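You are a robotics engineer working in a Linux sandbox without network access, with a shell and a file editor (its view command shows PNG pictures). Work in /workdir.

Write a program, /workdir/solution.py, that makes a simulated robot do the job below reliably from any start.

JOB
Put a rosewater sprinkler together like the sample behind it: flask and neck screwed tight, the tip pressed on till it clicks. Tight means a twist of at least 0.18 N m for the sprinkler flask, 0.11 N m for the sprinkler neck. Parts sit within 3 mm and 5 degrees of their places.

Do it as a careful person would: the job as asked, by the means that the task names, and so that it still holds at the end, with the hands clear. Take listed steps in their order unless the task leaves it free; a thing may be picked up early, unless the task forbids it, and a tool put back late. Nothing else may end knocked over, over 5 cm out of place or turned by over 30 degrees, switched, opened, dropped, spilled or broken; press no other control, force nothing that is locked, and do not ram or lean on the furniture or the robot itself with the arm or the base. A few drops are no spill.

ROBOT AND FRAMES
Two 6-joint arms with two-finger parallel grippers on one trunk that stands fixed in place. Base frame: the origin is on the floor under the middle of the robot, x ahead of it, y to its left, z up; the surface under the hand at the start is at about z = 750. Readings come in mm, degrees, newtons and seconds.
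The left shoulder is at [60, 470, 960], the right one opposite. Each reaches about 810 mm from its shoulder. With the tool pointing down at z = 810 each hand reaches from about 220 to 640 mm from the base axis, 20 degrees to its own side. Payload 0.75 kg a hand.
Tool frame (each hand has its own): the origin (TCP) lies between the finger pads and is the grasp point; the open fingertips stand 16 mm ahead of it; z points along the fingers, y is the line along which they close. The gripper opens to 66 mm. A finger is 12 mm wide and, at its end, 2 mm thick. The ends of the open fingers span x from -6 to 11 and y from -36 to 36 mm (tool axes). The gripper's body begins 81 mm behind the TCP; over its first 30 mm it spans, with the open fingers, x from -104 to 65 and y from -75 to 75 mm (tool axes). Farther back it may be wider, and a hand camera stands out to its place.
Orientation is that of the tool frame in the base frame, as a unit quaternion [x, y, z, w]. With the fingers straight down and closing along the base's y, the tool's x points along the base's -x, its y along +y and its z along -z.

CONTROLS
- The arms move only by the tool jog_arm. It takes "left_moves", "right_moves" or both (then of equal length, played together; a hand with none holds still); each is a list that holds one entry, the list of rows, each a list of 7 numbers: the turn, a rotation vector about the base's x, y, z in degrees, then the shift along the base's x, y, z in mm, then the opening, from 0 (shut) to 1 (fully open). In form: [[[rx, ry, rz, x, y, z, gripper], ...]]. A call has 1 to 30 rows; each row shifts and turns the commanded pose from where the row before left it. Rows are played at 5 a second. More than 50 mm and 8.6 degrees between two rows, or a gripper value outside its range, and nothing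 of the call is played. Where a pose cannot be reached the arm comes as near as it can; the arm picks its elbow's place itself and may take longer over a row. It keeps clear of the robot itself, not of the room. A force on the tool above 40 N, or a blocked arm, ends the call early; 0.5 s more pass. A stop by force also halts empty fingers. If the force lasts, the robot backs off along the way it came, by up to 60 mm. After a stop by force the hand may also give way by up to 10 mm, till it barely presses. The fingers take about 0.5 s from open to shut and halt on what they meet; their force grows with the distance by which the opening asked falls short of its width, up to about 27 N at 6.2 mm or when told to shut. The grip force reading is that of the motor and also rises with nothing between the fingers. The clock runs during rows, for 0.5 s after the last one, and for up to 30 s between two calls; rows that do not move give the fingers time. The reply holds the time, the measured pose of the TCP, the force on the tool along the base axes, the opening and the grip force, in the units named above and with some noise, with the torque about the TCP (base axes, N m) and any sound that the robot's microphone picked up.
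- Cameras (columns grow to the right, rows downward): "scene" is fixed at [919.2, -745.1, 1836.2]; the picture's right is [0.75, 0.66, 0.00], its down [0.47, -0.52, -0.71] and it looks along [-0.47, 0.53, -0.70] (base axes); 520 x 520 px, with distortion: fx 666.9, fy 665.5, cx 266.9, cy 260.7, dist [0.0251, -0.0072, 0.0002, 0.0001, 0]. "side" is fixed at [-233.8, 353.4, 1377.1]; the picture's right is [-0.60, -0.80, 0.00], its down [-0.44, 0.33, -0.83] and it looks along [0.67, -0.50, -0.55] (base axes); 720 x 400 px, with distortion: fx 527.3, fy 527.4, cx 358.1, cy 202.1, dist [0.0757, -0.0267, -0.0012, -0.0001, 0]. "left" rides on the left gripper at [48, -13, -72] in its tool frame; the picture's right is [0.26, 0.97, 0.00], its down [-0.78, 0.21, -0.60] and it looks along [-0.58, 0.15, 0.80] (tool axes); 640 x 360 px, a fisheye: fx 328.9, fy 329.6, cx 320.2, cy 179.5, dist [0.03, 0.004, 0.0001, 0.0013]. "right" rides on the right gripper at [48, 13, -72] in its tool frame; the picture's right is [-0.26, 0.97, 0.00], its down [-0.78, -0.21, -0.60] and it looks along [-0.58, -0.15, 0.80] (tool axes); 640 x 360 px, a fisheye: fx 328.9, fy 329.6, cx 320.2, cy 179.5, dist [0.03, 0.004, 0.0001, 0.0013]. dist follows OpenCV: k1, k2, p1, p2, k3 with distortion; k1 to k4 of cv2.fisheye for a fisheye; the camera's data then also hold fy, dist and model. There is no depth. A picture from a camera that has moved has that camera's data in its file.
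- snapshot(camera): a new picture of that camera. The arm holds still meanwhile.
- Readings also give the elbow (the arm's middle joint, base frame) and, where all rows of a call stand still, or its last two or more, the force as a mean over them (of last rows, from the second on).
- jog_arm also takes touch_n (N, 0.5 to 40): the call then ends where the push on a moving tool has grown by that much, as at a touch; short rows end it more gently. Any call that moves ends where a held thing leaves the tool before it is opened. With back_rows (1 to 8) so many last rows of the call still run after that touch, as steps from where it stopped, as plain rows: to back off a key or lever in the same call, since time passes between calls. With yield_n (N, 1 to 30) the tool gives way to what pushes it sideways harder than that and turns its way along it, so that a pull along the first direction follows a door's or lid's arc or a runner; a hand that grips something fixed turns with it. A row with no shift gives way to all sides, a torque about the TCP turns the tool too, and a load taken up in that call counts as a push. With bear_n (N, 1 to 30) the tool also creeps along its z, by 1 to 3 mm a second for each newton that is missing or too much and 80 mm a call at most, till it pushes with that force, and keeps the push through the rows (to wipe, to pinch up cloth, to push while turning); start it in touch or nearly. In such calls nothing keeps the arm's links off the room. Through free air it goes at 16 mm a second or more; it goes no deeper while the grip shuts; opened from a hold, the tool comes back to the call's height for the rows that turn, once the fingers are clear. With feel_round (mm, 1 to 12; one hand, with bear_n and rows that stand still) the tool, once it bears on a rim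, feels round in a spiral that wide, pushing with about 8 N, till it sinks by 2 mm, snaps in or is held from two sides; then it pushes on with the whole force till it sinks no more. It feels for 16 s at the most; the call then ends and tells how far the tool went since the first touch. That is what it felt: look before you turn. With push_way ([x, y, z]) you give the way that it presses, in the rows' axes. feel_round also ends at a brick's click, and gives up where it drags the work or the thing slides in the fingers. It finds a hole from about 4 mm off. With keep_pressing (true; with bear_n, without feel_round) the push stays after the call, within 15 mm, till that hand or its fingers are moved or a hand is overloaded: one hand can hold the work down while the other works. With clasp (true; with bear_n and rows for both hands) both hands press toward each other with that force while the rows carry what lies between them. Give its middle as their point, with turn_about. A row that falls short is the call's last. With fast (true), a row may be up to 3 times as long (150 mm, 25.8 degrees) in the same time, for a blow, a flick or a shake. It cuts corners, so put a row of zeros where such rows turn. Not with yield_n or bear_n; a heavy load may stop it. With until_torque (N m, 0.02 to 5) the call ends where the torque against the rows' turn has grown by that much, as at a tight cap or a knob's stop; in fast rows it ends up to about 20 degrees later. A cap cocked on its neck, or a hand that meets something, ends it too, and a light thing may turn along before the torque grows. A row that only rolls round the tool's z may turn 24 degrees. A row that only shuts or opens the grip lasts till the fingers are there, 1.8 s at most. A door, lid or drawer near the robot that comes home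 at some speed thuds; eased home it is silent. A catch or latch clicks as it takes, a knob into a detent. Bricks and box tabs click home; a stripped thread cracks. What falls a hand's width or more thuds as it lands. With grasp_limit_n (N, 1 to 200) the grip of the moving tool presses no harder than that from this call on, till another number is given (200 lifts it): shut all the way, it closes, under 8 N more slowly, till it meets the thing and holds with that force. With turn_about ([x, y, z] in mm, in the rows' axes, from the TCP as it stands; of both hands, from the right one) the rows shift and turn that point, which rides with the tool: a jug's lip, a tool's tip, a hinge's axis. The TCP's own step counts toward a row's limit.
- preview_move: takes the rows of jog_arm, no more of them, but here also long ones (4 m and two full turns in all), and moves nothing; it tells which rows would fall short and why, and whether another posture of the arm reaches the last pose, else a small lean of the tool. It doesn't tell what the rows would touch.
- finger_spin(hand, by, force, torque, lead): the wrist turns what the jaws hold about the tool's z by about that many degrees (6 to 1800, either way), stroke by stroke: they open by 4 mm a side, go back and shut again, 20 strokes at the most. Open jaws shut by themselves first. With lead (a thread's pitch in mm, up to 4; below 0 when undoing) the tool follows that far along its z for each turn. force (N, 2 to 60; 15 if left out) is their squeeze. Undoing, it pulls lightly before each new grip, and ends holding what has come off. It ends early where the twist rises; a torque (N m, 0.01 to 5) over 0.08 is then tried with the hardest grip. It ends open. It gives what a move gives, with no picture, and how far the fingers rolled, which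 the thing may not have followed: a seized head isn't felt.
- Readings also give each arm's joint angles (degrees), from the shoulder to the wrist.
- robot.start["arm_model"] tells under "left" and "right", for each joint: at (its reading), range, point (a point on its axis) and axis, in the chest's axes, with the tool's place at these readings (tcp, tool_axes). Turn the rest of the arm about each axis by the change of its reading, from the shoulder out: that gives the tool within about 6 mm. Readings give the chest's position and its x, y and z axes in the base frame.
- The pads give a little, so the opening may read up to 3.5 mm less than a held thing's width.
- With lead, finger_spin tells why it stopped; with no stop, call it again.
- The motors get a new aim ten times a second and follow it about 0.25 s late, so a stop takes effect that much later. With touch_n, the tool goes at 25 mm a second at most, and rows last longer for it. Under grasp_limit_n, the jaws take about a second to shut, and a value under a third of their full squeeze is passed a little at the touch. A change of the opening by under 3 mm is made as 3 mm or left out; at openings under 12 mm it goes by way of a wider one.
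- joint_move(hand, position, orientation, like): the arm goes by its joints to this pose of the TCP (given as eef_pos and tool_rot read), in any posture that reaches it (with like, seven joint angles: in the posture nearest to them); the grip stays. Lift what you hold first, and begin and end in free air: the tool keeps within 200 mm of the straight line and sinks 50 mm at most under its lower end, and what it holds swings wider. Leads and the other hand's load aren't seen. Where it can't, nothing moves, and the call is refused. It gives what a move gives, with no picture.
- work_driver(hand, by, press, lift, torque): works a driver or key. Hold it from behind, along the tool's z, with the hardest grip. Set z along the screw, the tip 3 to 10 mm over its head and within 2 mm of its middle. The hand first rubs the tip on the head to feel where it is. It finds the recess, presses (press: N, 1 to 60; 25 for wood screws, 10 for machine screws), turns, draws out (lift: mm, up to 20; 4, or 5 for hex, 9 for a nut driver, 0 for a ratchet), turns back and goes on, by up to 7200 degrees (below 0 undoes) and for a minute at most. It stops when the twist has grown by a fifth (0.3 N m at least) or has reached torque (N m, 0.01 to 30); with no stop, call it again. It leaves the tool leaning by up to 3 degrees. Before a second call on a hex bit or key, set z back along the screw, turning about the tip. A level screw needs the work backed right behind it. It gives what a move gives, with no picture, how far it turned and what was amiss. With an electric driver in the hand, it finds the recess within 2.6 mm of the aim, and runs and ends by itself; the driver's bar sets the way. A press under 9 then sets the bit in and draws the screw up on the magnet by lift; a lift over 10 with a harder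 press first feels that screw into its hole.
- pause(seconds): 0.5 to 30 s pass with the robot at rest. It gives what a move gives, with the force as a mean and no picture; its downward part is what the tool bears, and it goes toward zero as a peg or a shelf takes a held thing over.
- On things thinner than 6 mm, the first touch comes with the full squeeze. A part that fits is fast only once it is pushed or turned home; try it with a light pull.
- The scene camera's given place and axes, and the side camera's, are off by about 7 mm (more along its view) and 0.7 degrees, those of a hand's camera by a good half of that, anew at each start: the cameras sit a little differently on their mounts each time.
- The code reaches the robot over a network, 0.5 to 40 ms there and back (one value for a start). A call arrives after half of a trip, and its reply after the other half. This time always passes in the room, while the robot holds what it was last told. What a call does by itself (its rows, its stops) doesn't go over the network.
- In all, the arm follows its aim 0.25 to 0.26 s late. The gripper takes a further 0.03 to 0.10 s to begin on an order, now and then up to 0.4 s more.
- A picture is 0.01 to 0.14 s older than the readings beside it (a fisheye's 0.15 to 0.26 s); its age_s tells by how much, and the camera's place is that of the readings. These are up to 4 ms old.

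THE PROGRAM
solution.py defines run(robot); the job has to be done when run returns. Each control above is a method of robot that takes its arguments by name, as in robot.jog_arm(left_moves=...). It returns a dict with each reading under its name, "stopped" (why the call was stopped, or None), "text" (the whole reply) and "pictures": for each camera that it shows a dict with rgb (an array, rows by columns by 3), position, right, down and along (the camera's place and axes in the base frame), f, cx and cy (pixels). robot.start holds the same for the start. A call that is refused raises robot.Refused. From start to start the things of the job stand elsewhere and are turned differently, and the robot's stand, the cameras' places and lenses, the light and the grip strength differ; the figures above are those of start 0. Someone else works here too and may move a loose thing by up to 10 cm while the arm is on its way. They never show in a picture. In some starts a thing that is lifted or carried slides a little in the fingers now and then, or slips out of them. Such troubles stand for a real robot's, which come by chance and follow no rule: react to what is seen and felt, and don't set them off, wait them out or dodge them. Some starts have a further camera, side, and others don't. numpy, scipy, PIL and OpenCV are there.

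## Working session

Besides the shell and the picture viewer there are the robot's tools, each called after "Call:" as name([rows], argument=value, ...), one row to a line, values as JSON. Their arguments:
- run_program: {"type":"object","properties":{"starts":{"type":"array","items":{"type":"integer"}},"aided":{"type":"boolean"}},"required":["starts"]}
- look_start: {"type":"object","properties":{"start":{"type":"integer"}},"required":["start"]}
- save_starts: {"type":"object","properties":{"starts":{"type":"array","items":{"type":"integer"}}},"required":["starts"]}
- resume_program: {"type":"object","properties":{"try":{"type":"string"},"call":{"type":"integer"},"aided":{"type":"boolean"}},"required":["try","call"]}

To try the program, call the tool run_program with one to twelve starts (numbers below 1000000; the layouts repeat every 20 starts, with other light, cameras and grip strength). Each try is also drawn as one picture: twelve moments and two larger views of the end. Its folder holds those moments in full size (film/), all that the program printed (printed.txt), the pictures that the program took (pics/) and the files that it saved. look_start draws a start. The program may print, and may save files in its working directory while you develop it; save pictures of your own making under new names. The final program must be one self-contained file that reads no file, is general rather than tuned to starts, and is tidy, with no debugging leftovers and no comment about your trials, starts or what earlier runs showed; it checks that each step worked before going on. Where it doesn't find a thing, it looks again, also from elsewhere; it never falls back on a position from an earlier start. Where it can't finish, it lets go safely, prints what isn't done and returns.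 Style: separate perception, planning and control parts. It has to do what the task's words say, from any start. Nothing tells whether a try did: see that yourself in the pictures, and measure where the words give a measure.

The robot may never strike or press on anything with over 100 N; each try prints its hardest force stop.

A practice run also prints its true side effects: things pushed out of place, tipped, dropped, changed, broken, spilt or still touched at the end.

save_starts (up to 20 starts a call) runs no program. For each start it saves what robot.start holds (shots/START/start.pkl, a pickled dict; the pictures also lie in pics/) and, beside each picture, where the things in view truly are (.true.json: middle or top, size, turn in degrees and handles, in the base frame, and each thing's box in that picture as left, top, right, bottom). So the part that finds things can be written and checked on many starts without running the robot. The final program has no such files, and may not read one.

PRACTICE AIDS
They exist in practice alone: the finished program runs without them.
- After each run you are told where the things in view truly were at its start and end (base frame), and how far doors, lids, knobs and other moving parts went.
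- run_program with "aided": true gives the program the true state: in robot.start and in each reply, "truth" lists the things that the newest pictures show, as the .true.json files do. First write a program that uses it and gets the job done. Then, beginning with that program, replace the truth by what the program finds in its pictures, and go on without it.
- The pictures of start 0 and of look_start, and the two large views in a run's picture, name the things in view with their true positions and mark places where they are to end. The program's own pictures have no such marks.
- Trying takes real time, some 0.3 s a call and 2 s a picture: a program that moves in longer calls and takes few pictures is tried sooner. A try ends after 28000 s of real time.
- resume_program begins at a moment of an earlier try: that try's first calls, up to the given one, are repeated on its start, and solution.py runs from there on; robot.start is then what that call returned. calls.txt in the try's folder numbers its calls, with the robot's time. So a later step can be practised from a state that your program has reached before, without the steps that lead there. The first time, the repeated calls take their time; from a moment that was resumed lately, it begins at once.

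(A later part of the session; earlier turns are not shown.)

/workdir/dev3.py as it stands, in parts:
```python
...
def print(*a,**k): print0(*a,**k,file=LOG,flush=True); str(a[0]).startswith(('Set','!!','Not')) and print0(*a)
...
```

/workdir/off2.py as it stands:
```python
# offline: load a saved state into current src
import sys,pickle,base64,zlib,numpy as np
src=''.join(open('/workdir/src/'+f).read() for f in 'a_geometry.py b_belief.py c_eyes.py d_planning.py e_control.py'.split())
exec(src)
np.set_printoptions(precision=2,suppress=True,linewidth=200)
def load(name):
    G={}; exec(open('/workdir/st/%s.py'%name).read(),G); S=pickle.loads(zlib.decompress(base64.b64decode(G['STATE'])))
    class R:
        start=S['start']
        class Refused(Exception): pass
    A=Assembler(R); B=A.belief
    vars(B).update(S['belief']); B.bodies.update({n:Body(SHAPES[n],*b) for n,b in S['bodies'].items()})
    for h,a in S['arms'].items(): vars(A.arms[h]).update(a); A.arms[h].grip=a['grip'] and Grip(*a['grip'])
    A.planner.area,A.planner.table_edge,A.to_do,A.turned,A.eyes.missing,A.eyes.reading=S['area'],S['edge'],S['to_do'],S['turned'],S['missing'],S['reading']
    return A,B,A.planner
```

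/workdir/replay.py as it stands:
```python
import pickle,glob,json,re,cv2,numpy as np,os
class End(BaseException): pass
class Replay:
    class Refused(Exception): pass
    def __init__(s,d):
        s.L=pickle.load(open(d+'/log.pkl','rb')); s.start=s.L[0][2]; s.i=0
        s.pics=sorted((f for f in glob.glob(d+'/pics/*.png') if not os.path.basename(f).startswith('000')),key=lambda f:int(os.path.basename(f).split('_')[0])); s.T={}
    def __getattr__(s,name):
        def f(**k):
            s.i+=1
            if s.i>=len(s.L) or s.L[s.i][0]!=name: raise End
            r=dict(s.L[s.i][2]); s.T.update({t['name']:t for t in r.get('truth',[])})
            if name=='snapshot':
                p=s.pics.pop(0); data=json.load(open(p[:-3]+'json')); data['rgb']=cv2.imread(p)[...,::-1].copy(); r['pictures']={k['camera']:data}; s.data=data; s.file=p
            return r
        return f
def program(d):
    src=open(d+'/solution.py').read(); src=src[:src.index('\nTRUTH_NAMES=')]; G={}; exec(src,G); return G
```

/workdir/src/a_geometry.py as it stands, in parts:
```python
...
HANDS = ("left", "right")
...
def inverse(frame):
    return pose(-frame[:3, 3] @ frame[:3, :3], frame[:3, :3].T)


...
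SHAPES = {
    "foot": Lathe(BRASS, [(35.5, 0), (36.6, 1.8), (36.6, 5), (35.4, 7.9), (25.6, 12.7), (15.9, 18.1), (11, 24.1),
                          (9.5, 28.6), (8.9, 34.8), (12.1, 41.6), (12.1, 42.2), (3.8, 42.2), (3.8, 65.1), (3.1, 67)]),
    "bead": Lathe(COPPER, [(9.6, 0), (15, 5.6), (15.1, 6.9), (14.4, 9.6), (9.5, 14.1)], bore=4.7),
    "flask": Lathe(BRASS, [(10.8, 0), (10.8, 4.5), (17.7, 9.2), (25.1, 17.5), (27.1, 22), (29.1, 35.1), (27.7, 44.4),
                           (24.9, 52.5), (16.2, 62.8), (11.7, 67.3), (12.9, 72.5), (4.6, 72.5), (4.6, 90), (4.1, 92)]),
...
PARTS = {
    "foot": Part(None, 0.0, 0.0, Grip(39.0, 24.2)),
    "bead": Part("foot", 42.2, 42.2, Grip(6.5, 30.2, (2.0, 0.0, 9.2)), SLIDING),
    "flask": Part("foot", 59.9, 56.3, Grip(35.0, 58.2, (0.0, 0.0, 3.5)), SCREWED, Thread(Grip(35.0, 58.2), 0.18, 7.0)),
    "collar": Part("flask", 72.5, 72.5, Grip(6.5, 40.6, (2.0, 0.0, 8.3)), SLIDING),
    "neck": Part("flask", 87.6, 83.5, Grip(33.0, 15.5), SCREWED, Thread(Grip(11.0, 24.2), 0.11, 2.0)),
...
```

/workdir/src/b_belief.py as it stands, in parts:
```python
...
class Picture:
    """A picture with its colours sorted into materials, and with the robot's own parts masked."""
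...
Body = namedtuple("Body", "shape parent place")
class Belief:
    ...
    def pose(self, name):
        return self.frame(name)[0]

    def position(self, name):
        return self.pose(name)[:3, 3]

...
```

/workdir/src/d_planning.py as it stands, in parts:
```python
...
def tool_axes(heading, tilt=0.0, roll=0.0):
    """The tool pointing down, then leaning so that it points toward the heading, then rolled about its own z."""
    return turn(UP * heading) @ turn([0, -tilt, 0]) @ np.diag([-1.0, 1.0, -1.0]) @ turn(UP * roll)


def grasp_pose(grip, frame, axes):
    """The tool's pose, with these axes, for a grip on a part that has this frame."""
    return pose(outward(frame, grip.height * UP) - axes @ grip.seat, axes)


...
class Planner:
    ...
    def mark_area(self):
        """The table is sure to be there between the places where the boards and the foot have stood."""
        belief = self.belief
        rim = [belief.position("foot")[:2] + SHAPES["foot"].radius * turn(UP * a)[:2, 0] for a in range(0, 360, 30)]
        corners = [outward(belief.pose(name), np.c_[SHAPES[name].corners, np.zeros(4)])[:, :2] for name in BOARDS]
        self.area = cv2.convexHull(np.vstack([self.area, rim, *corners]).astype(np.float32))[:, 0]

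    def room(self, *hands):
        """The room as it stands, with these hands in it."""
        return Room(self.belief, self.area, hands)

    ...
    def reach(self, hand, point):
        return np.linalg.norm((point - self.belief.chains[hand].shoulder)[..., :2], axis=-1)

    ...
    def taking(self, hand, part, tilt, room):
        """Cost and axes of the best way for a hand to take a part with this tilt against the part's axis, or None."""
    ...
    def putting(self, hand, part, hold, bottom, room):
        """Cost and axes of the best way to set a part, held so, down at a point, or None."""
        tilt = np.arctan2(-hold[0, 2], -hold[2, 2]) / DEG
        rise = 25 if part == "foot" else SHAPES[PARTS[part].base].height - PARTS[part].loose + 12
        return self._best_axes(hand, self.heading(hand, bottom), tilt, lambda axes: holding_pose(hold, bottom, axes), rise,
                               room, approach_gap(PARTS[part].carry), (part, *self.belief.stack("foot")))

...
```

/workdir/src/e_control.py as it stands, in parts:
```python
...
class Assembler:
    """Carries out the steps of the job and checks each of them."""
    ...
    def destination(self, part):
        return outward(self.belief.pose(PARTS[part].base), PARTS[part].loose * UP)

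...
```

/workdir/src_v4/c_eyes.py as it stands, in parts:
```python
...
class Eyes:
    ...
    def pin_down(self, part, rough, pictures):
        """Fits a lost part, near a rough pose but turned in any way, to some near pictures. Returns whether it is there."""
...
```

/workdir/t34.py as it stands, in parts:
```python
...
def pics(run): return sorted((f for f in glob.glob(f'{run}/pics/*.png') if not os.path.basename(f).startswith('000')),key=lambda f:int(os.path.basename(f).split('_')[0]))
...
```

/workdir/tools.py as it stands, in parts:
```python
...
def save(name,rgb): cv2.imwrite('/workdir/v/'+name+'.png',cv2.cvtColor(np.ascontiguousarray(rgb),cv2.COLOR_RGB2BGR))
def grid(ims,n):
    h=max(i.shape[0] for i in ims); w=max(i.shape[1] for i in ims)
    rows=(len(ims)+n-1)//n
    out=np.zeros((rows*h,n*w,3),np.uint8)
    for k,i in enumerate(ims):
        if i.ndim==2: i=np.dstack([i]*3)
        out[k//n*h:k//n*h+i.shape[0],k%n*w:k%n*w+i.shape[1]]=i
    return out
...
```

```bash
cd /workdir; for d in runs/0{40,43,48}_start*; do awk -v d=$d '/^== /{sec=$0} /^Setback/{print d, sec, "|", substr($0,10,70)}' $d/dev.txt; done; for s in 3 5 6; do echo == $s; awk '/dropped tip/{f=1} f' runs/056_start$s/dev.txt | grep -v "  look\|== survey\|== withdraw" | cut -c1-190 | sed 's/roll.*F \[/F [/; s/Tz.*gap/gap/; s/array//g' | head -48; done
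```

```text
runs/040_start16 == put_on left tip #450 | the left arm was stopped: stopped in row 8 (left hand): the held thing
runs/040_start9 == move_foot [array([406.76, 140.75, 749.98]), array([309.07,  74.46, 750.  ])] #31 | the foot is not where it was.
runs/043_start21 == take bead #50 | the right arm was stopped: stopped in row 7 (right hand): the held thi
runs/043_start24 == move_foot [array([457.24, -29.98, 749.96]), array([331.35, -33.53, 750.  ])] #31 | the foot is not where it was.
runs/043_start25 == press_home tip right #509 | the tip does not click.
runs/043_start27 == move_foot [array([408.07,  48.99, 750.  ]), array([296.82,  70.02, 750.  ])] #26 | the left hand has no proper grip on the foot.
runs/043_start27 == take bead #71 | the right arm was stopped: stopped in row 1 (right hand): the held thi
runs/043_start28 == put_on right bead #75 | the right hand has no proper grip on the bead.
runs/043_start28 == put_on left flask #237 | the left hand has no proper grip on the flask.
runs/048_start32 == press_home tip left #605 | the left hand finds no way.
runs/048_start32 == survey #618 | the left hand finds no way.
runs/048_start34 == take bead #51 | the right arm was stopped: stopped in row 7 (right hand): the held thi
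== 3
!! dropped tip from [-26. -72. 228.]
Setback: dropped tip.
  glimpse tip [(([ 376., -110.,  775.]), ([-0.3, -1. ,  0. ])), (([ 368., -123.,  761.]), ([0., 0., 1.])), (([ 366., -110.,  775.]), ([ 0.3, -1. ,  0. ]))] T [3
  pin tip True (([ 370.66, -121.7 ,  776.29]), np.float64(44.02464885913075)) T [373.0, -117.0, 776.0] 0 10s
     tip #752 rel [ -17.86  -61.15 -123.54] tilt 43.9 z 1084.4 F [1.8, -0.8, 1.1] gap 65.0 FOUND None [[  -0.4    -0.56    0.72]
 [ 376.33 -113.79  766.23]] T y90 t0 z762 fy66
== take tip #752
   MOVED #773 tip [373.0, -117.0, 776.0] [378.0, -115.0, 777.0] 1.0 12 hand [-15.   3.  14.]
== put_on right tip #777
!! slid tip [-1.1 -0.9  2.9] 6deg #782
     tip #783 rel [ -2.18   5.27 122.52] tilt 5.7 z 1044.3 F [-3.2, -6.6, -2.2] gap 24.7 T y158 t54 z1004 fy66
     tip #786 rel [ -0.27   0.56 112.86] tilt 0.4 z 1034.5 F [-4.5, -9.4, -2.8] gap 24.7 T y162 t59 z995 fy66
     tip #789 rel [  0.13   0.56 104.3 ] tilt 0.7 z 1025.9 F [1.0, 2.3, 3.3] gap 24.7 T y162 t60 z986 fy66
     tip #791 rel [ 1.31  0.56 98.01] tilt 0.1 z 1019.5 F [3.7, 6.5, 2.4] gap 24.7 T y162 t59 z979 fy66
     tip #792 rel [ 0.62  1.22 97.49] tilt 0.3 z 1019.0 F [2.2, 3.5, 1.9] gap 24.7 T y161 t59 z979 fy66
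     tip #793 rel [ 0.29  0.7  95.11] tilt 0.0 z 1016.7 F [-1.2, -2.4, 4.0] gap 24.7 T y162 t59 z977 fy66
     tip #795 rel [-0.27  0.82 95.08] tilt 0.1 z 1016.4 F [-1.2, -2.4, 4.0] gap 24.7 T y162 t59 z977 fy66
== press_home tip right #795
     tip #796 rel [ 0.   0.  96.5] tilt 0.0 z 1016.6 F [0.4, 0.9, 12.3] gap 24.7 6 T y162 t60 z977 fy66
     tip #797 rel [ 0.   0.  96.5] tilt 0.0 z 1016.3 F [1.7, 3.2, 16.3] gap 24.5 9 T y161 t61 z977 fy66
     tip #798 rel [ 0.   0.  96.5] tilt 0.0 z 1016.2 F [0.0, 0.4, 17.9] gap 24.5 11 T y161 t61 z977 fy66
     tip #799 rel [ 0.   0.  96.5] tilt 0.0 z 1016.2 F [-0.7, -1.7, 20.0] gap 24.5 13 T y161 t61 z977 fy66
     tip #800 rel [ 0.   0.  96.5] tilt 0.0 z 1015.1 F [-1.3, 0.1, 24.2] gap 24.7 15 T y159 t65 z978 fy66
   MOVED #801 collar [396.0, -46.0, 883.0] [403.0, -47.0, 885.0] 0.0 177 hand [-33.   9.  94.]
   MOVED #801 flask [396.0, -47.0, 852.0] [401.0, -47.0, 853.0] 0.0 3 hand [-33.  10. 125.]
   MOVED #801 neck [396.0, -47.0, 938.0] [405.0, -47.0, 940.0] 0.0 3 hand [-33.  10.  39.]
   MOVED #801 tip [393.0, -47.0, 1001.0] [388.0, -47.0, 966.0] -157.0 103 hand [-30.  10. -24.]
     tip #801 rel [ 0.   0.  96.5] tilt 0.0 z 980.6 F [-1.6, 1.9, 1.7] gap 23.9 17 T y2 t103 z945 fy66
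   MOVED #802 tip [388.0, -47.0, 966.0] [384.0, -46.0, 964.0] 0.0 102 hand [-29.  12.  10.]
   MOVED #803 collar [400.0, -46.0, 884.0] [396.0, -46.0, 883.0] 0.0 180 hand [-38.   9.  93.]
   MOVED #803 neck [402.0, -46.0, 939.0] [396.0, -47.0, 938.0] 0.0 0 hand [-40.   9.  38.]
   MOVED #803 tip [384.0, -46.0, 964.0] [111.0, -131.0, 60.0] 86.0 160 hand [-22.   9.  13.]
   !#803 heard: thud, thud
Setback: the tip does not click.
  glimpse tip [(([ 745., -153.,  764.]), ([-1.,  0.,  0.])), (([ 742., -163.,  764.]), ([-0.8,  0.6,  0. ])), (([ 728., -153.,  750.]), ([0., 0., 1.]))] T [111.
Setback: the tip is not found.
  glimpse tip [(([745.,  40., 764.]), ([-0.8, -0.6,  0. ])), (([ 372., -108.,  775.]), ([1., 0., 0.])), (([736.,  46., 764.]), ([-0.3, -1. ,  0. ]))] T [111.0, 
  pin tip True (([ 397.19, -118.77,  755.36]), np.float64(70.68947444252818)) T [111.0, -132.0, 60.0] 158 7s
     tip #872 rel [   9.73  -76.71 -139.18] tilt 70.7 z 1083.4 F [2.4, -0.7, 0.2] gap 65.0 FOUND None [[  -0.54    0.77    0.33]
 [ 404.75 -129.6   750.73]] T y88 t158 z41 fy66
== move_foot [([395.35, -52.93, 749.89]), ([310.86, -23.68, 750.  ])] #872
     foot #883 rel [394.05 -53.44 752.78] tilt 0.1 z 934.5 F [-3.0, -4.1, -13.2] gap 14.6 T y66 t0 z753 fy66
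     foot #884 rel [310.51 -17.49 750.88] tilt 0.4 z 932.5 F [7.2, 13.5, -9.5] gap 14.6 T y75 t1 z750 fy75
   MOVED #887 collar [310.0, -16.0, 884.0] [312.0, -12.0, 883.0] 0.0 180 hand [-6.  6. 49.]
   MOVED #887 neck [309.0, -17.0, 939.0] [312.0, -13.0, 938.0] 0.0 0 hand [-5.  7. -6.]
== take tip #890
Setback: no grip for the tip is in reach.
  glimpse tip [(([ 697., -260.,  764.]), ([-0.8, -0.6,  0. ])), (([ 727., -126.,  764.]), ([-1.,  0.,  0.])), (([ 697., -280.,  764.]), ([-0.8,  0.6,  0. ]))] T
== 5
!! dropped tip from [ 21. -12. 251.]
Setback: dropped tip.
  glimpse tip [(([ 472., -275.,  764.]), ([-0.3, -1. ,  0. ])), (([ 465., -301.,  764.]), ([0.3, 1. , 0. ])), (([ 467., -288.,  750.]), ([0., 0., 1.]))] T [464.
  pin tip True (([ 471.02, -289.2 ,  760.04]), np.float64(130.619222035642)) T [464.0, -283.0, 764.0] 101 7s
     tip #967 rel [ 155.85 -318.49 -120.77] tilt 130.8 z 1083.9 F [1.3, -1.5, 0.9] gap 66.0 FOUND None [[  -0.67   -0.35   -0.65]
 [ 480.46 -284.33  769.15]] T y115 t101 z744 fy55
== take tip #967
Setback: no grip for the tip is in reach.
  glimpse tip [(([ 467., -288.,  750.]), ([0., 0., 1.])), (([ 472., -275.,  764.]), ([-0.3, -1. ,  0. ])), (([ 465., -301.,  764.]), ([0.3, 1. , 0. ]))] T [464.
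  pin tip True (([ 470.38, -288.79,  757.28]), np.float64(21.419512100853904)) T [464.0, -283.0, 764.0] 101 6s
     tip #1004 rel [ 147.07 -318.19 -145.91] tilt 21.5 z 1082.7 F [1.9, -1.7, 0.3] gap 66.0 FOUND None [[  -0.06   -0.36    0.93]
 [ 471.28 -283.75  744.25]] T y115 t101 z744 fy55
== take tip #1004
== put_on right tip #1021
     tip #1026 rel [  2.36   1.17 126.42] tilt 0.3 z 1037.6 F [-1.8, -6.6, -2.0] gap 28.2 T y-170 t89 z1016 fy55
     tip #1029 rel [  1.12  -1.09 112.51] tilt 0.2 z 1023.7 F [3.3, 9.3, -0.3] gap 28.2 T y-170 t89 z1002 fy55
     tip #1032 rel [  0.47  -2.32 103.21] tilt 0.3 z 1014.4 F [-1.3, -2.6, -0.2] gap 28.2 T y-171 t89 z992 fy55
     tip #1037 rel [ 0.37  0.1  95.97] tilt 0.1 z 1007.2 F [-0.2, -1.5, 2.9] gap 28.2 T y-171 t89 z985 fy55
     tip #1039 rel [-0.69 -1.53 95.91] tilt 0.7 z 1007.3 F [-0.2, -1.5, 2.9] gap 28.2 T y-171 t89 z985 fy55
== press_home tip right #1039
     tip #1040 rel [-0.   0.  96.5] tilt 0.0 z 1006.5 F [1.3, -0.7, 10.3] gap 27.7 6 T y-174 t90 z984 fy55
     tip #1041 rel [-0.   0.  96.5] tilt 0.0 z 1006.1 F [1.8, -0.2, 13.2] gap 27.5 9 T y-176 t91 z984 fy55
     tip #1042 rel [-0.   0.  96.5] tilt 0.0 z 1005.1 F [1.2, -3.4, 15.4] gap 27.5 11 T y-178 t89 z983 fy55
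     tip #1043 rel [-0.   0.  96.5] tilt 0.0 z 1004.7 F [1.7, -0.3, 18.5] gap 27.5 13 T y-178 t89 z982 fy55
     tip #1044 rel [-0.   0.  96.5] tilt 0.0 z 1004.3 F [1.4, -2.8, 20.7] gap 27.5 15 T y-179 t89 z982 fy55
   MOVED #1045 collar [316.0, 37.0, 884.0] [306.0, 38.0, 886.0] 0.0 176 hand [ -6. -15.  74.]
   MOVED #1045 flask [316.0, 37.0, 852.0] [309.0, 38.0, 854.0] 0.0 4 hand [ -6. -15. 106.]
   MOVED #1045 neck [316.0, 37.0, 939.0] [303.0, 39.0, 941.0] 0.0 4 hand [ -6. -15.  20.]
   MOVED #1045 tip [322.0, 35.0, 1001.0] [318.0, 31.0, 964.0] 352.0 85 hand [-12. -13. -42.]
     tip #1045 rel [-0.   0.  96.5] tilt 0.0 z 964.7 F [2.8, 0.0, 2.4] gap 27.3 17 T y173 t85 z943 fy55
   MOVED #1047 collar [308.0, 37.0, 885.0] [316.0, 37.0, 883.0] 0.0 180 hand [  2. -15.  76.]
   MOVED #1047 flask [311.0, 38.0, 854.0] [317.0, 38.0, 852.0] 0.0 0 hand [ -1. -16. 107.]
   MOVED #1047 neck [306.0, 38.0, 940.0] [317.0, 38.0, 938.0] 0.0 0 hand [  4. -16.  21.]
   MOVED #1047 tip [321.0, 29.0, 965.0] [509.0, -75.0, 764.0] -192.0 70 hand [-11.  -7.  -4.]
   !#1047 heard: thud, thud
   MOVED #1048 tip [509.0, -75.0, 764.0] [511.0, -79.0, 763.0] 29.0 66 hand [-199.  100.  212.]
Setback: the tip does not click.
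== press_home tip None #1080
Setback: the tip is not where it was.
== press_home tip None #1113
Setback: the tip is not where it was.
== press_home tip None #1146
Setback: the tip is not where it was.
== press_home tip None #1179
Setback: the tip is not where it was.
== press_home tip None #1212
Setback: the tip is not where it was.
!! left: ['tip'] 1491s
== 6
!! dropped tip from [  23. -118.  164.]
Setback: dropped tip.
  glimpse tip [(([379., -13., 764.]), ([-0.3,  1. ,  0. ])), (([382., -26., 764.]), ([-0.3, -1. ,  0. ])), (([385., -80., 764.]), ([-0.3, -1. ,  0. ]))] T [238.
  pin tip False False T [238.0, 300.0, 13.0] 66 8s
  pin tip False False T [238.0, 300.0, 13.0] 66 5s
  pin tip False False T [238.0, 300.0, 13.0] 66 4s
Setback: the tip is not found.
  glimpse tip [(([382., -58., 764.]), ([-0.3,  1. ,  0. ])), (([382., -26., 764.]), ([-0.3, -1. ,  0. ])), (([360., -42., 764.]), ([1., 0., 0.]))] T [238.0, 300
  pin tip False False T [238.0, 300.0, 13.0] 66 5s
  pin tip False False T [238.0, 300.0, 13.0] 66 5s
  pin tip False False T [238.0, 300.0, 13.0] 66 5s
Setback: the tip is not found.
  glimpse tip [(([765., 175., 764.]), ([ 0.8, -0.6,  0. ])), (([ 463., -137.,  775.]), ([-0.3, -1. ,  0. ])), (([750., 188., 764.]), ([0.3, 1. , 0. ]))] T [238.
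  pin tip False False T [238.0, 300.0, 13.0] 66 4s
Setback: the tip is not found.
  glimpse tip [(([747., 194., 764.]), ([0.3, 1. , 0. ])), (([ 444., -157.,  775.]), ([0.8, 0.6, 0. ])), (([ 463., -137.,  775.]), ([-0.3, -1. ,  0. ]))] T [238.
  pin tip True (([ 469.07, -148.6 ,  748.94]), np.float64(68.651411074018)) T [238.0, 300.0, 13.0] 66 5s
     tip #917 rel [  81.   -265.75 -145.81] tilt 68.6 z 1087.6 F [0.3, -0.3, -2.1] gap 66.0 FOUND None [[  -0.77    0.52    0.36]
 [ 479.88 -155.89  743.84]] T y-145 t66 z-8 fy81
== move_foot [([399.45, 109.51, 749.85]), ([335.61,  60.51, 750.  ])] #917
     foot #930 rel [399.   109.38 751.36] tilt 0.1 z 934.6 F [0.6, -1.3, -6.1] gap 14.2 T y81 t0 z751 fy81
     foot #931 rel [334.42  60.05 750.72] tilt 0.2 z 933.9 F [0.8, -2.5, -12.6] gap 14.2 T y72 t0 z751 fy72
== take tip #937
Setback: no grip for the tip is in reach.
  glimpse tip [(([ 699., -308.,  764.]), ([ 0.3, -1. ,  0. ])), (([ 690., -314.,  764.]), ([ 0.8, -0.6,  0. ])), (([ 699., -340.,  764.]), ([0.3, 1. , 0. ]))] T
  pin tip True (([ 673.91, -294.74,  767.44]), np.float64(67.25176897086313)) T [238.0, 300.0, 13.0] 66 2s
     tip #979 rel [ 327.51 -360.39 -127.66] tilt 67.4 z 1075.6 F [-2.0, 2.1, -1.3] gap 66.0 FOUND None [[   0.83    0.41    0.39]
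 [ 662.32 -300.43  762.02]] T y-145 t66 z-8 fy72
== take tip #979
Setback: the tip is not where it was.
== take tip #1023
Setback: the tip is not where it was.
== take tip #1070
Setback: the right hand has no proper grip on the tip.
== take tip #1122
Setback: the tip is not where it was.
== take tip #1163
Setback: the tip is not where it was.
== take tip #1204
Setback: the tip is not where it was.
!! left: ['tip'] 1499s
```

```bash
cd /workdir && awk '/dropped tip/{f=1} f' runs/056_start5/dev.txt | grep -n "look\|==" | sed -n 1,50p | cut -c1-140; cat ov.py; cat t35.py | head -40
```

```text
3:== withdraw #929
4:== survey #935
5:  look 255 #937 l smal:0.48 samp:0.29 foot:0.33 flas:0.38 coll:0.31 neck:0.41 fing:0.68 
6:  look 256 #939 l smal:0.46 samp:0.30 flas:0.35 coll:0.32 neck:0.46 fing:0.66 
7:  look 257 #943 r samp:0.29 foot:0.31 long:0.41 flas:0.48 coll:0.28 neck:0.49 fing:0.66 
8:  look 258 #945 r smal:0.41 samp:0.27 foot:0.32 long:0.39 flas:0.42 coll:0.36 fing:0.60 
9:  look 259 #949 r smal:0.43 samp:0.25 foot:0.31 long:0.45 flas:0.48 neck:0.49 fing:0.65 
10:  look 260 #951 r samp:0.26 foot:0.38 long:0.43 flas:0.49 coll:0.23 fing:0.64 
11:  look 261 #954 r smal:0.38 samp:0.25 foot:0.26 long:0.42 fing:0.57 
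12:  look 262 #957 l smal:0.41 samp:0.25 foot:0.52 long:0.28 flas:0.45 coll:0.30 neck:0.38 fing:0.64 
13:  look 263 #960 l smal:0.41 long:0.43 fing:0.65 
15:  look 264 #964 r smal:0.40 samp:0.24 long:0.26 tip:0.14 fing:0.62 
16:  look 265 #967 r long:0.48 tip:0.28 fing:0.62 
20:== take tip #967
22:== withdraw #967
23:== survey #972
24:  look 266 #974 l smal:0.45 samp:0.30 foot:0.46 flas:0.38 coll:0.33 neck:0.44 fing:0.70 
25:  look 267 #976 l smal:0.50 samp:0.29 flas:0.35 coll:0.32 neck:0.45 fing:0.63 
26:  look 268 #980 r samp:0.29 foot:0.35 long:0.41 flas:0.50 coll:0.26 neck:0.52 fing:0.67 
27:  look 269 #982 r smal:0.42 samp:0.28 foot:0.34 long:0.40 flas:0.40 coll:0.32 fing:0.60 
28:  look 270 #986 r smal:0.44 samp:0.24 foot:0.30 long:0.45 flas:0.50 neck:0.45 fing:0.65 
29:  look 271 #988 r samp:0.25 foot:0.41 long:0.42 flas:0.49 coll:0.25 fing:0.63 
30:  look 272 #991 r smal:0.37 samp:0.26 foot:0.26 long:0.41 fing:0.57 
31:  look 273 #994 l smal:0.43 samp:0.27 foot:0.42 long:0.26 flas:0.45 coll:0.30 neck:0.39 fing:0.64 
32:  look 274 #997 l smal:0.40 long:0.44 fing:0.63 
34:  look 275 #1001 r smal:0.38 samp:0.22 long:0.24 tip:0.18 fing:0.61 
35:  look 276 #1004 r long:0.50 tip:0.36 fing:0.63 
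39:== take tip #1004
40:  look 277 #1008 r long:0.53 tip:0.26 fing:0.55 
41:  look 278 #1010 r long:0.50 tip:0.19 fing:0.52 
42:  look 279 #1012 r long:0.51 tip:0.17 fing:0.48 
43:  look 280 #1018 r tip:0.30  hold [-9.51  1.5  20.97] [38.04  3.17]
44:  look 281 #1021 r long:0.55 tip:0.15  hold [-9.6  -1.51 18.75] [37.45  1.26]
45:== put_on right tip #1021
46:  look 282 #1025 r smal:0.44 long:0.43 flas:0.28 coll:0.26 tip:0.09  hold [-9.72 -1.6  19.06] [37.45  1.31]
47:  look 283 #1026 l smal:0.44 samp:0.29 long:0.45 flas:0.46 coll:0.22 neck:0.49 tip:0.02 fing:0.44 
49:  look 284 #1028 r smal:0.43 long:0.39 flas:0.24 coll:0.30 tip:0.10  hold [-9.66 -1.61 19.18] [37.22  1.3 ]
50:  look 285 #1029 l smal:0.42 samp:0.29 long:0.45 flas:0.45 coll:0.25 neck:0.49 fing:0.42 
52:  look 286 #1031 r smal:0.43 long:0.39 flas:0.26 coll:0.36 tip:0.11  hold [-9.72 -1.73 19.22] [37.32  1.54]
53:  look 287 #1032 l smal:0.41 samp:0.29 long:0.45 flas:0.45 coll:0.25 neck:0.49 tip:0.01 fing:0.43 
56:  look 288 #1038 r smal:0.42 long:0.38 flas:0.23 coll:0.33 tip:0.10  hold [-10.54  -1.05  18.79] [36.77  1.49]
57:  look 289 #1039 l smal:0.47 samp:0.30 long:0.46 flas:0.46 coll:0.25 neck:0.50 fing:0.44 
59:== press_home tip right #1039
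77:== withdraw #1049
78:== survey #1056
79:  look 290 #1058 l smal:0.44 samp:0.32 foot:0.44 flas:0.39 coll:0.37 neck:0.44 fing:0.71 
80:  look 291 #1060 l smal:0.42 samp:0.29 foot:0.32 flas:0.49 coll:0.38 neck:0.39 fing:0.70 
81:  look 292 #1063 r samp:0.29 foot:0.28 long:0.41 flas:0.48 coll:0.33 neck:0.50 fing:0.65 
82:  look 293 #1065 r smal:0.41 samp:0.27 foot:0.31 long:0.39 flas:0.41 coll:0.36 fing:0.61 
83:  look 294 #1069 r smal:0.44 samp:0.24 foot:0.30 long:0.46 flas:0.44 neck:0.49 fing:0.64 
import sys; from tools import *
run=sys.argv[1]; ims=[cv2.imread('runs/%s/o%02d.jpg'%(run,int(i)))[...,::-1] for i in sys.argv[2:]]; save('a',grid(ims,2 if len(ims)<5 else 3))
import sys,pickle
from replay import *
out=[]
for name in sys.argv[1:]:
    d='runs/'+name; G=program(d); R=Replay(d); A=G['Assembler'](R); l0=G['Eyes'].look
    def look(s,c):
        p=l0(s,c); B=s.belief
        if 'tip' in B.bodies and c in('left','right'):
            cam=B.camera_frame(p)[0]; f=B.pose('tip')
            if np.linalg.norm(cam[:3,3]-f[:3,3])<260 and p.fits.get('tip',(0,0))[1]>10: out.append(dict(run=name,i=R.i,file=R.file,cam=cam,frame=f,parent=B.bodies['tip'].parent,T=R.T.get('pierced sprinkler tip'),camera=c))
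        return p
    G['Eyes'].look=look
    try: A.assemble()
    except End: pass
pickle.dump(out,open('tips.pkl','wb')); print(len(out))
```

```bash
cd /workdir && cat tools.py | head -30; ls runs/056_start5/pics | sed -n '1,12p'; cat > pv.py <<'EOF'
# python pv.py RUN look-numbers... -> raw pictures (the look count skips the scene snapshot)
import sys,glob,os; from tools import *
d='runs/'+sys.argv[1]; pics=sorted((f for f in glob.glob(d+'/pics/*.png') if not os.path.basename(f).startswith('000') and 'scene' not in f),key=lambda f:int(os.path.basename(f).split('_')[0]))
ims=[cv2.imread(pics[int(i)-1])[...,::-1] for i in sys.argv[2:]]; save('a',grid(ims,2 if len(ims)<7 else 3))
EOF
python pv.py 056_start5 275 276 277 278 279 282
```

```text
import pickle, json, glob, numpy as np, cv2
def load(s): return pickle.load(open(f'/workdir/shots/{s}/start.pkl','rb'))
def truth(s):
    th={}
    for f in glob.glob(f'/workdir/shots/{s}/pics/*.true.json'):
        for t in json.load(open(f))['things']: th[t['name']]=t
    return th
def boxes(s,cam):
    return {t['name']:t.get('box') for t in json.load(open(f'/workdir/shots/{s}/pics/000_{cam}.true.json'))['things']}
def save(name,rgb): cv2.imwrite('/workdir/v/'+name+'.png',cv2.cvtColor(np.ascontiguousarray(rgb),cv2.COLOR_RGB2BGR))
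def grid(ims,n):
    h=max(i.shape[0] for i in ims); w=max(i.shape[1] for i in ims)
    rows=(len(ims)+n-1)//n
    out=np.zeros((rows*h,n*w,3),np.uint8)
    for k,i in enumerate(ims):
        if i.ndim==2: i=np.dstack([i]*3)
        out[k//n*h:k//n*h+i.shape[0],k%n*w:k%n*w+i.shape[1]]=i
    return out
def plot(series,w=900,h=150):
    im=np.full((h,w,3),255,np.uint8); lo=min(np.min(s) for s in series); hi=max(np.max(s) for s in series)+1e-9
    for s,col in zip(series,[(255,0,0),(0,0,255),(0,150,0),(0,0,0),(200,120,0),(150,0,150)]):
        P=np.c_[np.linspace(40,w-1,len(s)),(hi-np.array(s))/(hi-lo)*(h-10)+5].astype(np.int32); cv2.polylines(im,[P],False,col,1,cv2.LINE_AA)
    cv2.putText(im,'%.2f'%hi,(0,12),0,.4,(0,0,0)); cv2.putText(im,'%.2f'%lo,(0,h-3),0,.4,(0,0,0)); im[-1]=0
    return im
000_left.json
000_left.png
000_right.json
000_right.png
000_scene.json
000_scene.png
000_side.json
000_side.png
005_left.json
005_left.png
008_left.json
008_left.png
```

View /workdir/v/a.png

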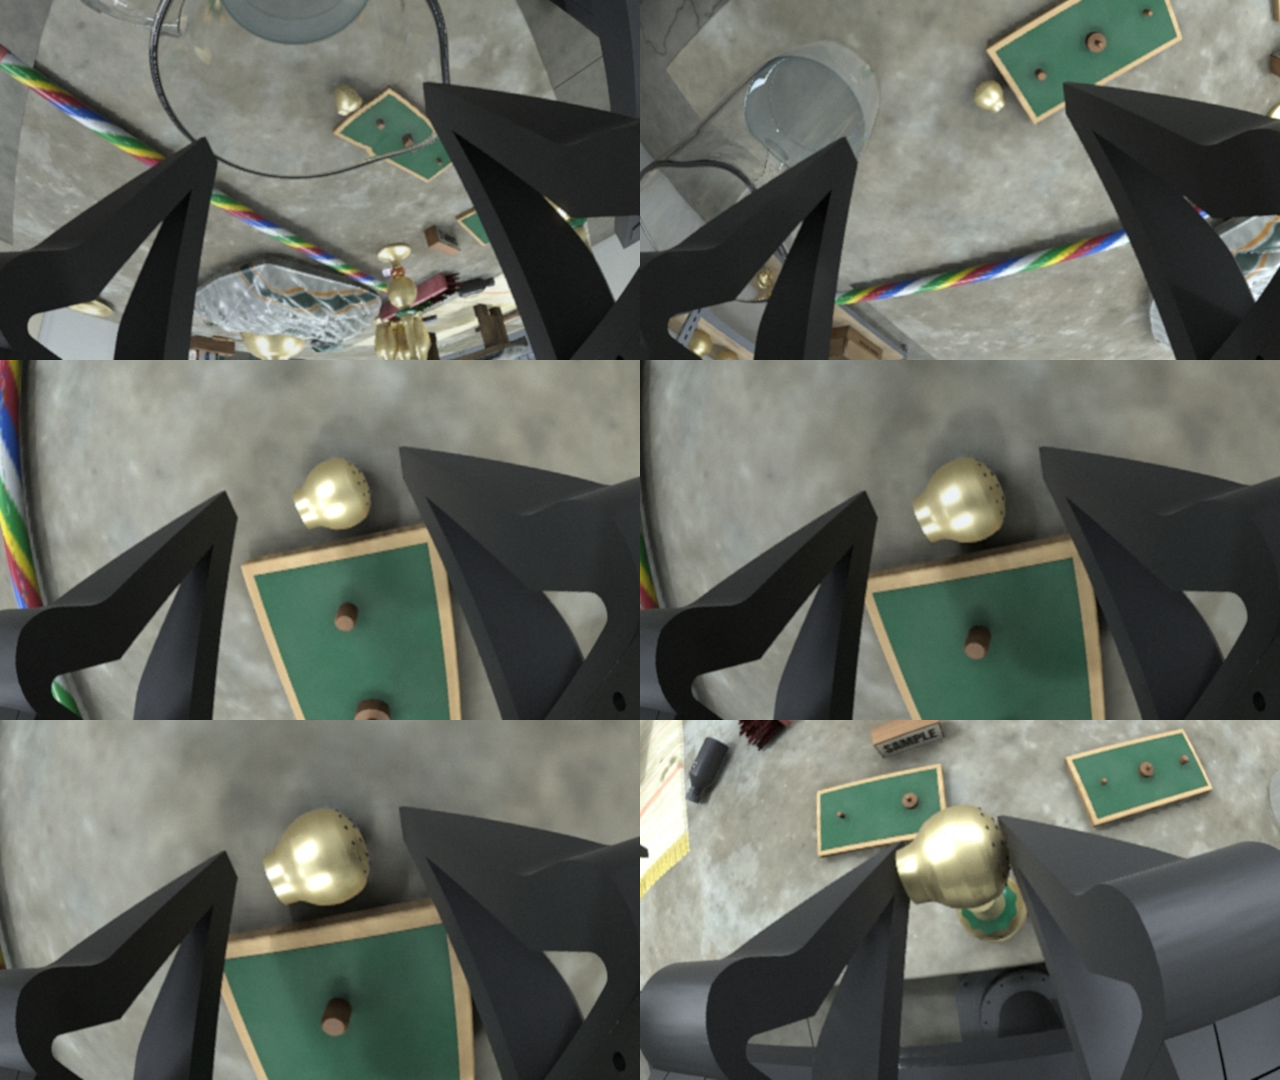

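```bash
cd /workdir && export OMP_NUM_THREADS=1; cat >> off2.py <<'EOF'
def recs(run):
    d='/workdir/runs/'+run; start=pickle.load(open(d+'/log.pkl','rb'))[0][2]; return start,pickle.load(open(d+'/rec.pkl','rb'))
def from_rec(start,r):
    class R:
        class Refused(Exception): pass
    R.start=start; A=Assembler(R); B=A.belief; vars(B).update(pickle.loads(pickle.dumps(r[2][0]))); B.bodies.update({n:Body(SHAPES[n],*b) for n,b in r[2][1].items()})
    pics=[Picture(p['camera'],{**start['pictures'][p['camera']],'rgb':p['rgb']},p['joints'],p['gaps']) for p in r[3]]
    A.planner.mark_area(); A.planner.table_edge=235.
    return A,B,A.planner,pics
EOF
awk '/dropped flask/{f=1} f' runs/056_start2/dev.txt | grep -v "  look\|== survey\|== withdraw" | cut -c1-200 | head -12
cat > t39.py <<'EOF'
from off2 import *
start,rec=recs('056_start2'); r=[r for r in rec if r[0]=='pin' and r[1]=='flask'][0]
A,B,P,pics=from_rec(start,r); print(A.eyes.pin_down('flask',r[5],pics),B.pose('flask'),r[4]); room=P.room(); part='flask'
for hand in HANDS:
    print(hand,P.reach(hand,B.position(part)))
    for tilt in P.TILTS:
        hold = inverse(grasp_pose(PARTS[part].carry, np.eye(4), tool_axes(0, tilt)))
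        t=P.taking(hand,part,tilt,room); p=P.putting(hand,part,hold,A.destination(part),room)
        print(tilt,t and (round(t[0],1),t[1][:,2]),p and round(p[0],1))
from tools import *
save('a',grid([p['rgb'] for p in r[3]],2))
EOF
python t39.py
```

```text
!! dropped flask from [31. 90. 69.]
Setback: dropped flask.
  glimpse flask [(array([514., 169., 779.]), array([-0.2, -1. ,  0. ])), (array([495.,  98., 779.]), array([0.2, 1. , 0. ])), (array([477., 120., 779.]), array([0.9, 0.4, 0. ]))] T [498.0, 123.0, 776.
  pin flask True (array([504.95, 124.78, 776.2 ]), np.float64(107.89566579233735)) T [498.0, 123.0, 776.0] 108 20s
     flask #282 rel [102.55  93.02  40.36] tilt 107.9 z 860.5 roll -1.9 lag 0.1 F [1.2, -0.8, 3.3] Tz 0.01 gap 66.0 FOUND None [[  0.07  -0.95  -0.31]
 [501.71 168.43 790.33]] T y48 t108 z726 fy142
== move_foot [array([399.15,  75.41, 749.97]), array([333.36,  63.85, 750.  ])] #282
     foot #294 rel [398.64  76.76 750.27] tilt 0.2 z 807.3 roll 1.2 lag 0.3 F [-6.4, 7.2, 0.3] Tz -0.02 gap 29.3 T y142 t0 z750 fy142
     foot #295 rel [339.77  67.13 750.65] tilt 0.1 z 807.7 roll 1.4 lag 0.3 F [8.2, -8.1, -0.1] Tz -0.05 gap 29.3 T y136 t0 z750 fy136
== take flask #301
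Setback: no grip for the flask is in reach.
  glimpse flask [(array([514., 169., 779.]), array([-0.2, -1. ,  0. ])), (array([491., 103., 779.]), array([0.4, 0.9, 0. ])), (array([531., 162., 779.]), array([-0.6, -0.8,  0. ]))] T [498.0, 123.0, 7
True [[  0.99  -0.14   0.07 501.71]
 [  0.02  -0.31  -0.95 168.43]
 [  0.16   0.94  -0.31 790.33]
 [  0.     0.     0.     1.  ]] {'name': 'sprinkler flask', 'centre': [498.0, 123.0, 776.0], 'size': [58.0, 58.0, 92.0], 'yaw': 48.0, 'tilt': 108, 'foot_top_z': [726.0, 825.0]}
left 534.8875064487232
0 None 0.1
12 None 0.1
20 None 0.1
-20 None 0.8
28 None 0.1
-28 None 0.9
36 None 1.2
-36 None 1.0
44 None 1.7
-44 None 1.2
52 None 1.8
-52 None 1.3
62 None 2.0
-62 None 1.6
75 None 3.1
-75 None None
90 (np.float64(5.7), array([ 0.32,  0.31, -0.89])) None
-90 (np.float64(6.7), array([ 0.32,  0.31, -0.89])) None
right 776.6145065471844
0 None None
12 None None
20 None 1.0
-20 None 2.6
28 None 0.0
-28 None 1.5
36 None 0.0
-36 None 1.5
44 None 1.2
-44 None 1.6
52 None 1.8
-52 None 1.8
62 None 2.3
-62 None 2.0
75 None 5.1
-75 None None
90 None None
-90 None None
```

View /workdir/v/a.png

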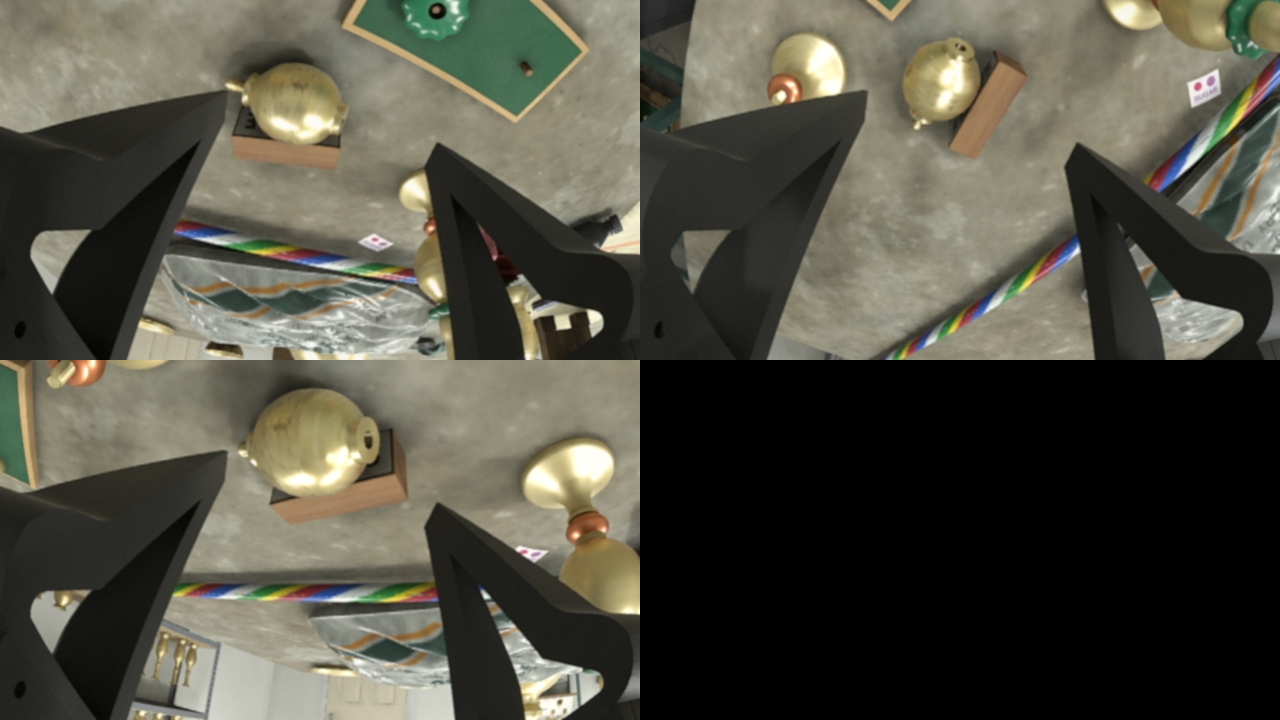

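```bash
cd /workdir && ls && wc -l src/*.py final_v1.py && cat mkfinal.py mkdev.sh
```

```text
an1.py
an2.py
armfit.py
bundle.py
cam.py
col.py
dev.txt
dev2.py
dev3.py
devlib.py
devtruth.py
e1.py
e10.py
e11.py
e12.py
e13.py
e14.py
e15.py
e16.py
e17.py
e18.py
e19.py
e2.py
e20.py
e21.py
e22.py
e23.py
e24.py
e3.py
e4.py
e5.py
e6.py
e7.py
e8.py
e9.py
ed.py
final_v1.py
fingerfit.py
fit004.pkl
fitset.py
fm_left.npy
fm_right.npy
hold.py
jc.py
jl.py
kin.py
lg.py
mk.sh
mkdev.sh
mkfinal.py
mkres.sh
moves.pkl
off.py
off2.py
ov.py
p1.py
p10.py
p11.py
p12.py
p2.py
p3.py
p4.py
p5.py
p6.py
p7.py
p8.py
p9.py
pics
prof.pkl
pv.py
rect.py
replay.py
restore.py
route.pkl
runs
shapes.py
shots
sm.py
solution.py
src
src_v1
src_v2
src_v3
src_v4
st
start0
state.py
t1.py
t10.py
t11.py
t12.py
t13.py
t14.py
t15.py
t16.py
t17.py
t18.py
t19.py
t2.py
t20.py
t21.py
t22.py
t23.py
t24.py
t25.py
t26.py
t27.py
t28.py
t29.py
t3.py
t30.py
t31.py
t32.py
t33.py
t34.py
t35.py
t36.py
t37.py
t38.py
t39.py
t4.py
t5.py
t6.py
t7.py
t8.py
t9.py
tips.pkl
tools.py
v
   403 src/a_geometry.py
   385 src/b_belief.py
   353 src/c_eyes.py
   374 src/d_planning.py
   600 src/e_control.py
    11 src/f_main.py
  2094 final_v1.py
  4220 total
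import re
s=''.join(open('/workdir/src/'+f).read() for f in 'a_geometry.py b_belief.py c_eyes.py d_planning.py e_control.py'.split())
s=s[:s.index('\n    def blame(self')]
s=''.join(l for l in s.splitlines(True) if 'self.trace(' not in l and 'self.blame(' not in l)
s+=open('/workdir/src/f_main.py').read()
compile(s,'solution.py','exec'); assert 'trace(' not in s.replace('np.trace(','')
open('/workdir/solution.py','w').write(s)
./mk.sh src/a_geometry.py src/b_belief.py src/c_eyes.py src/d_planning.py src/e_control.py devtruth.py dev3.py ${1:-e11.py}
```

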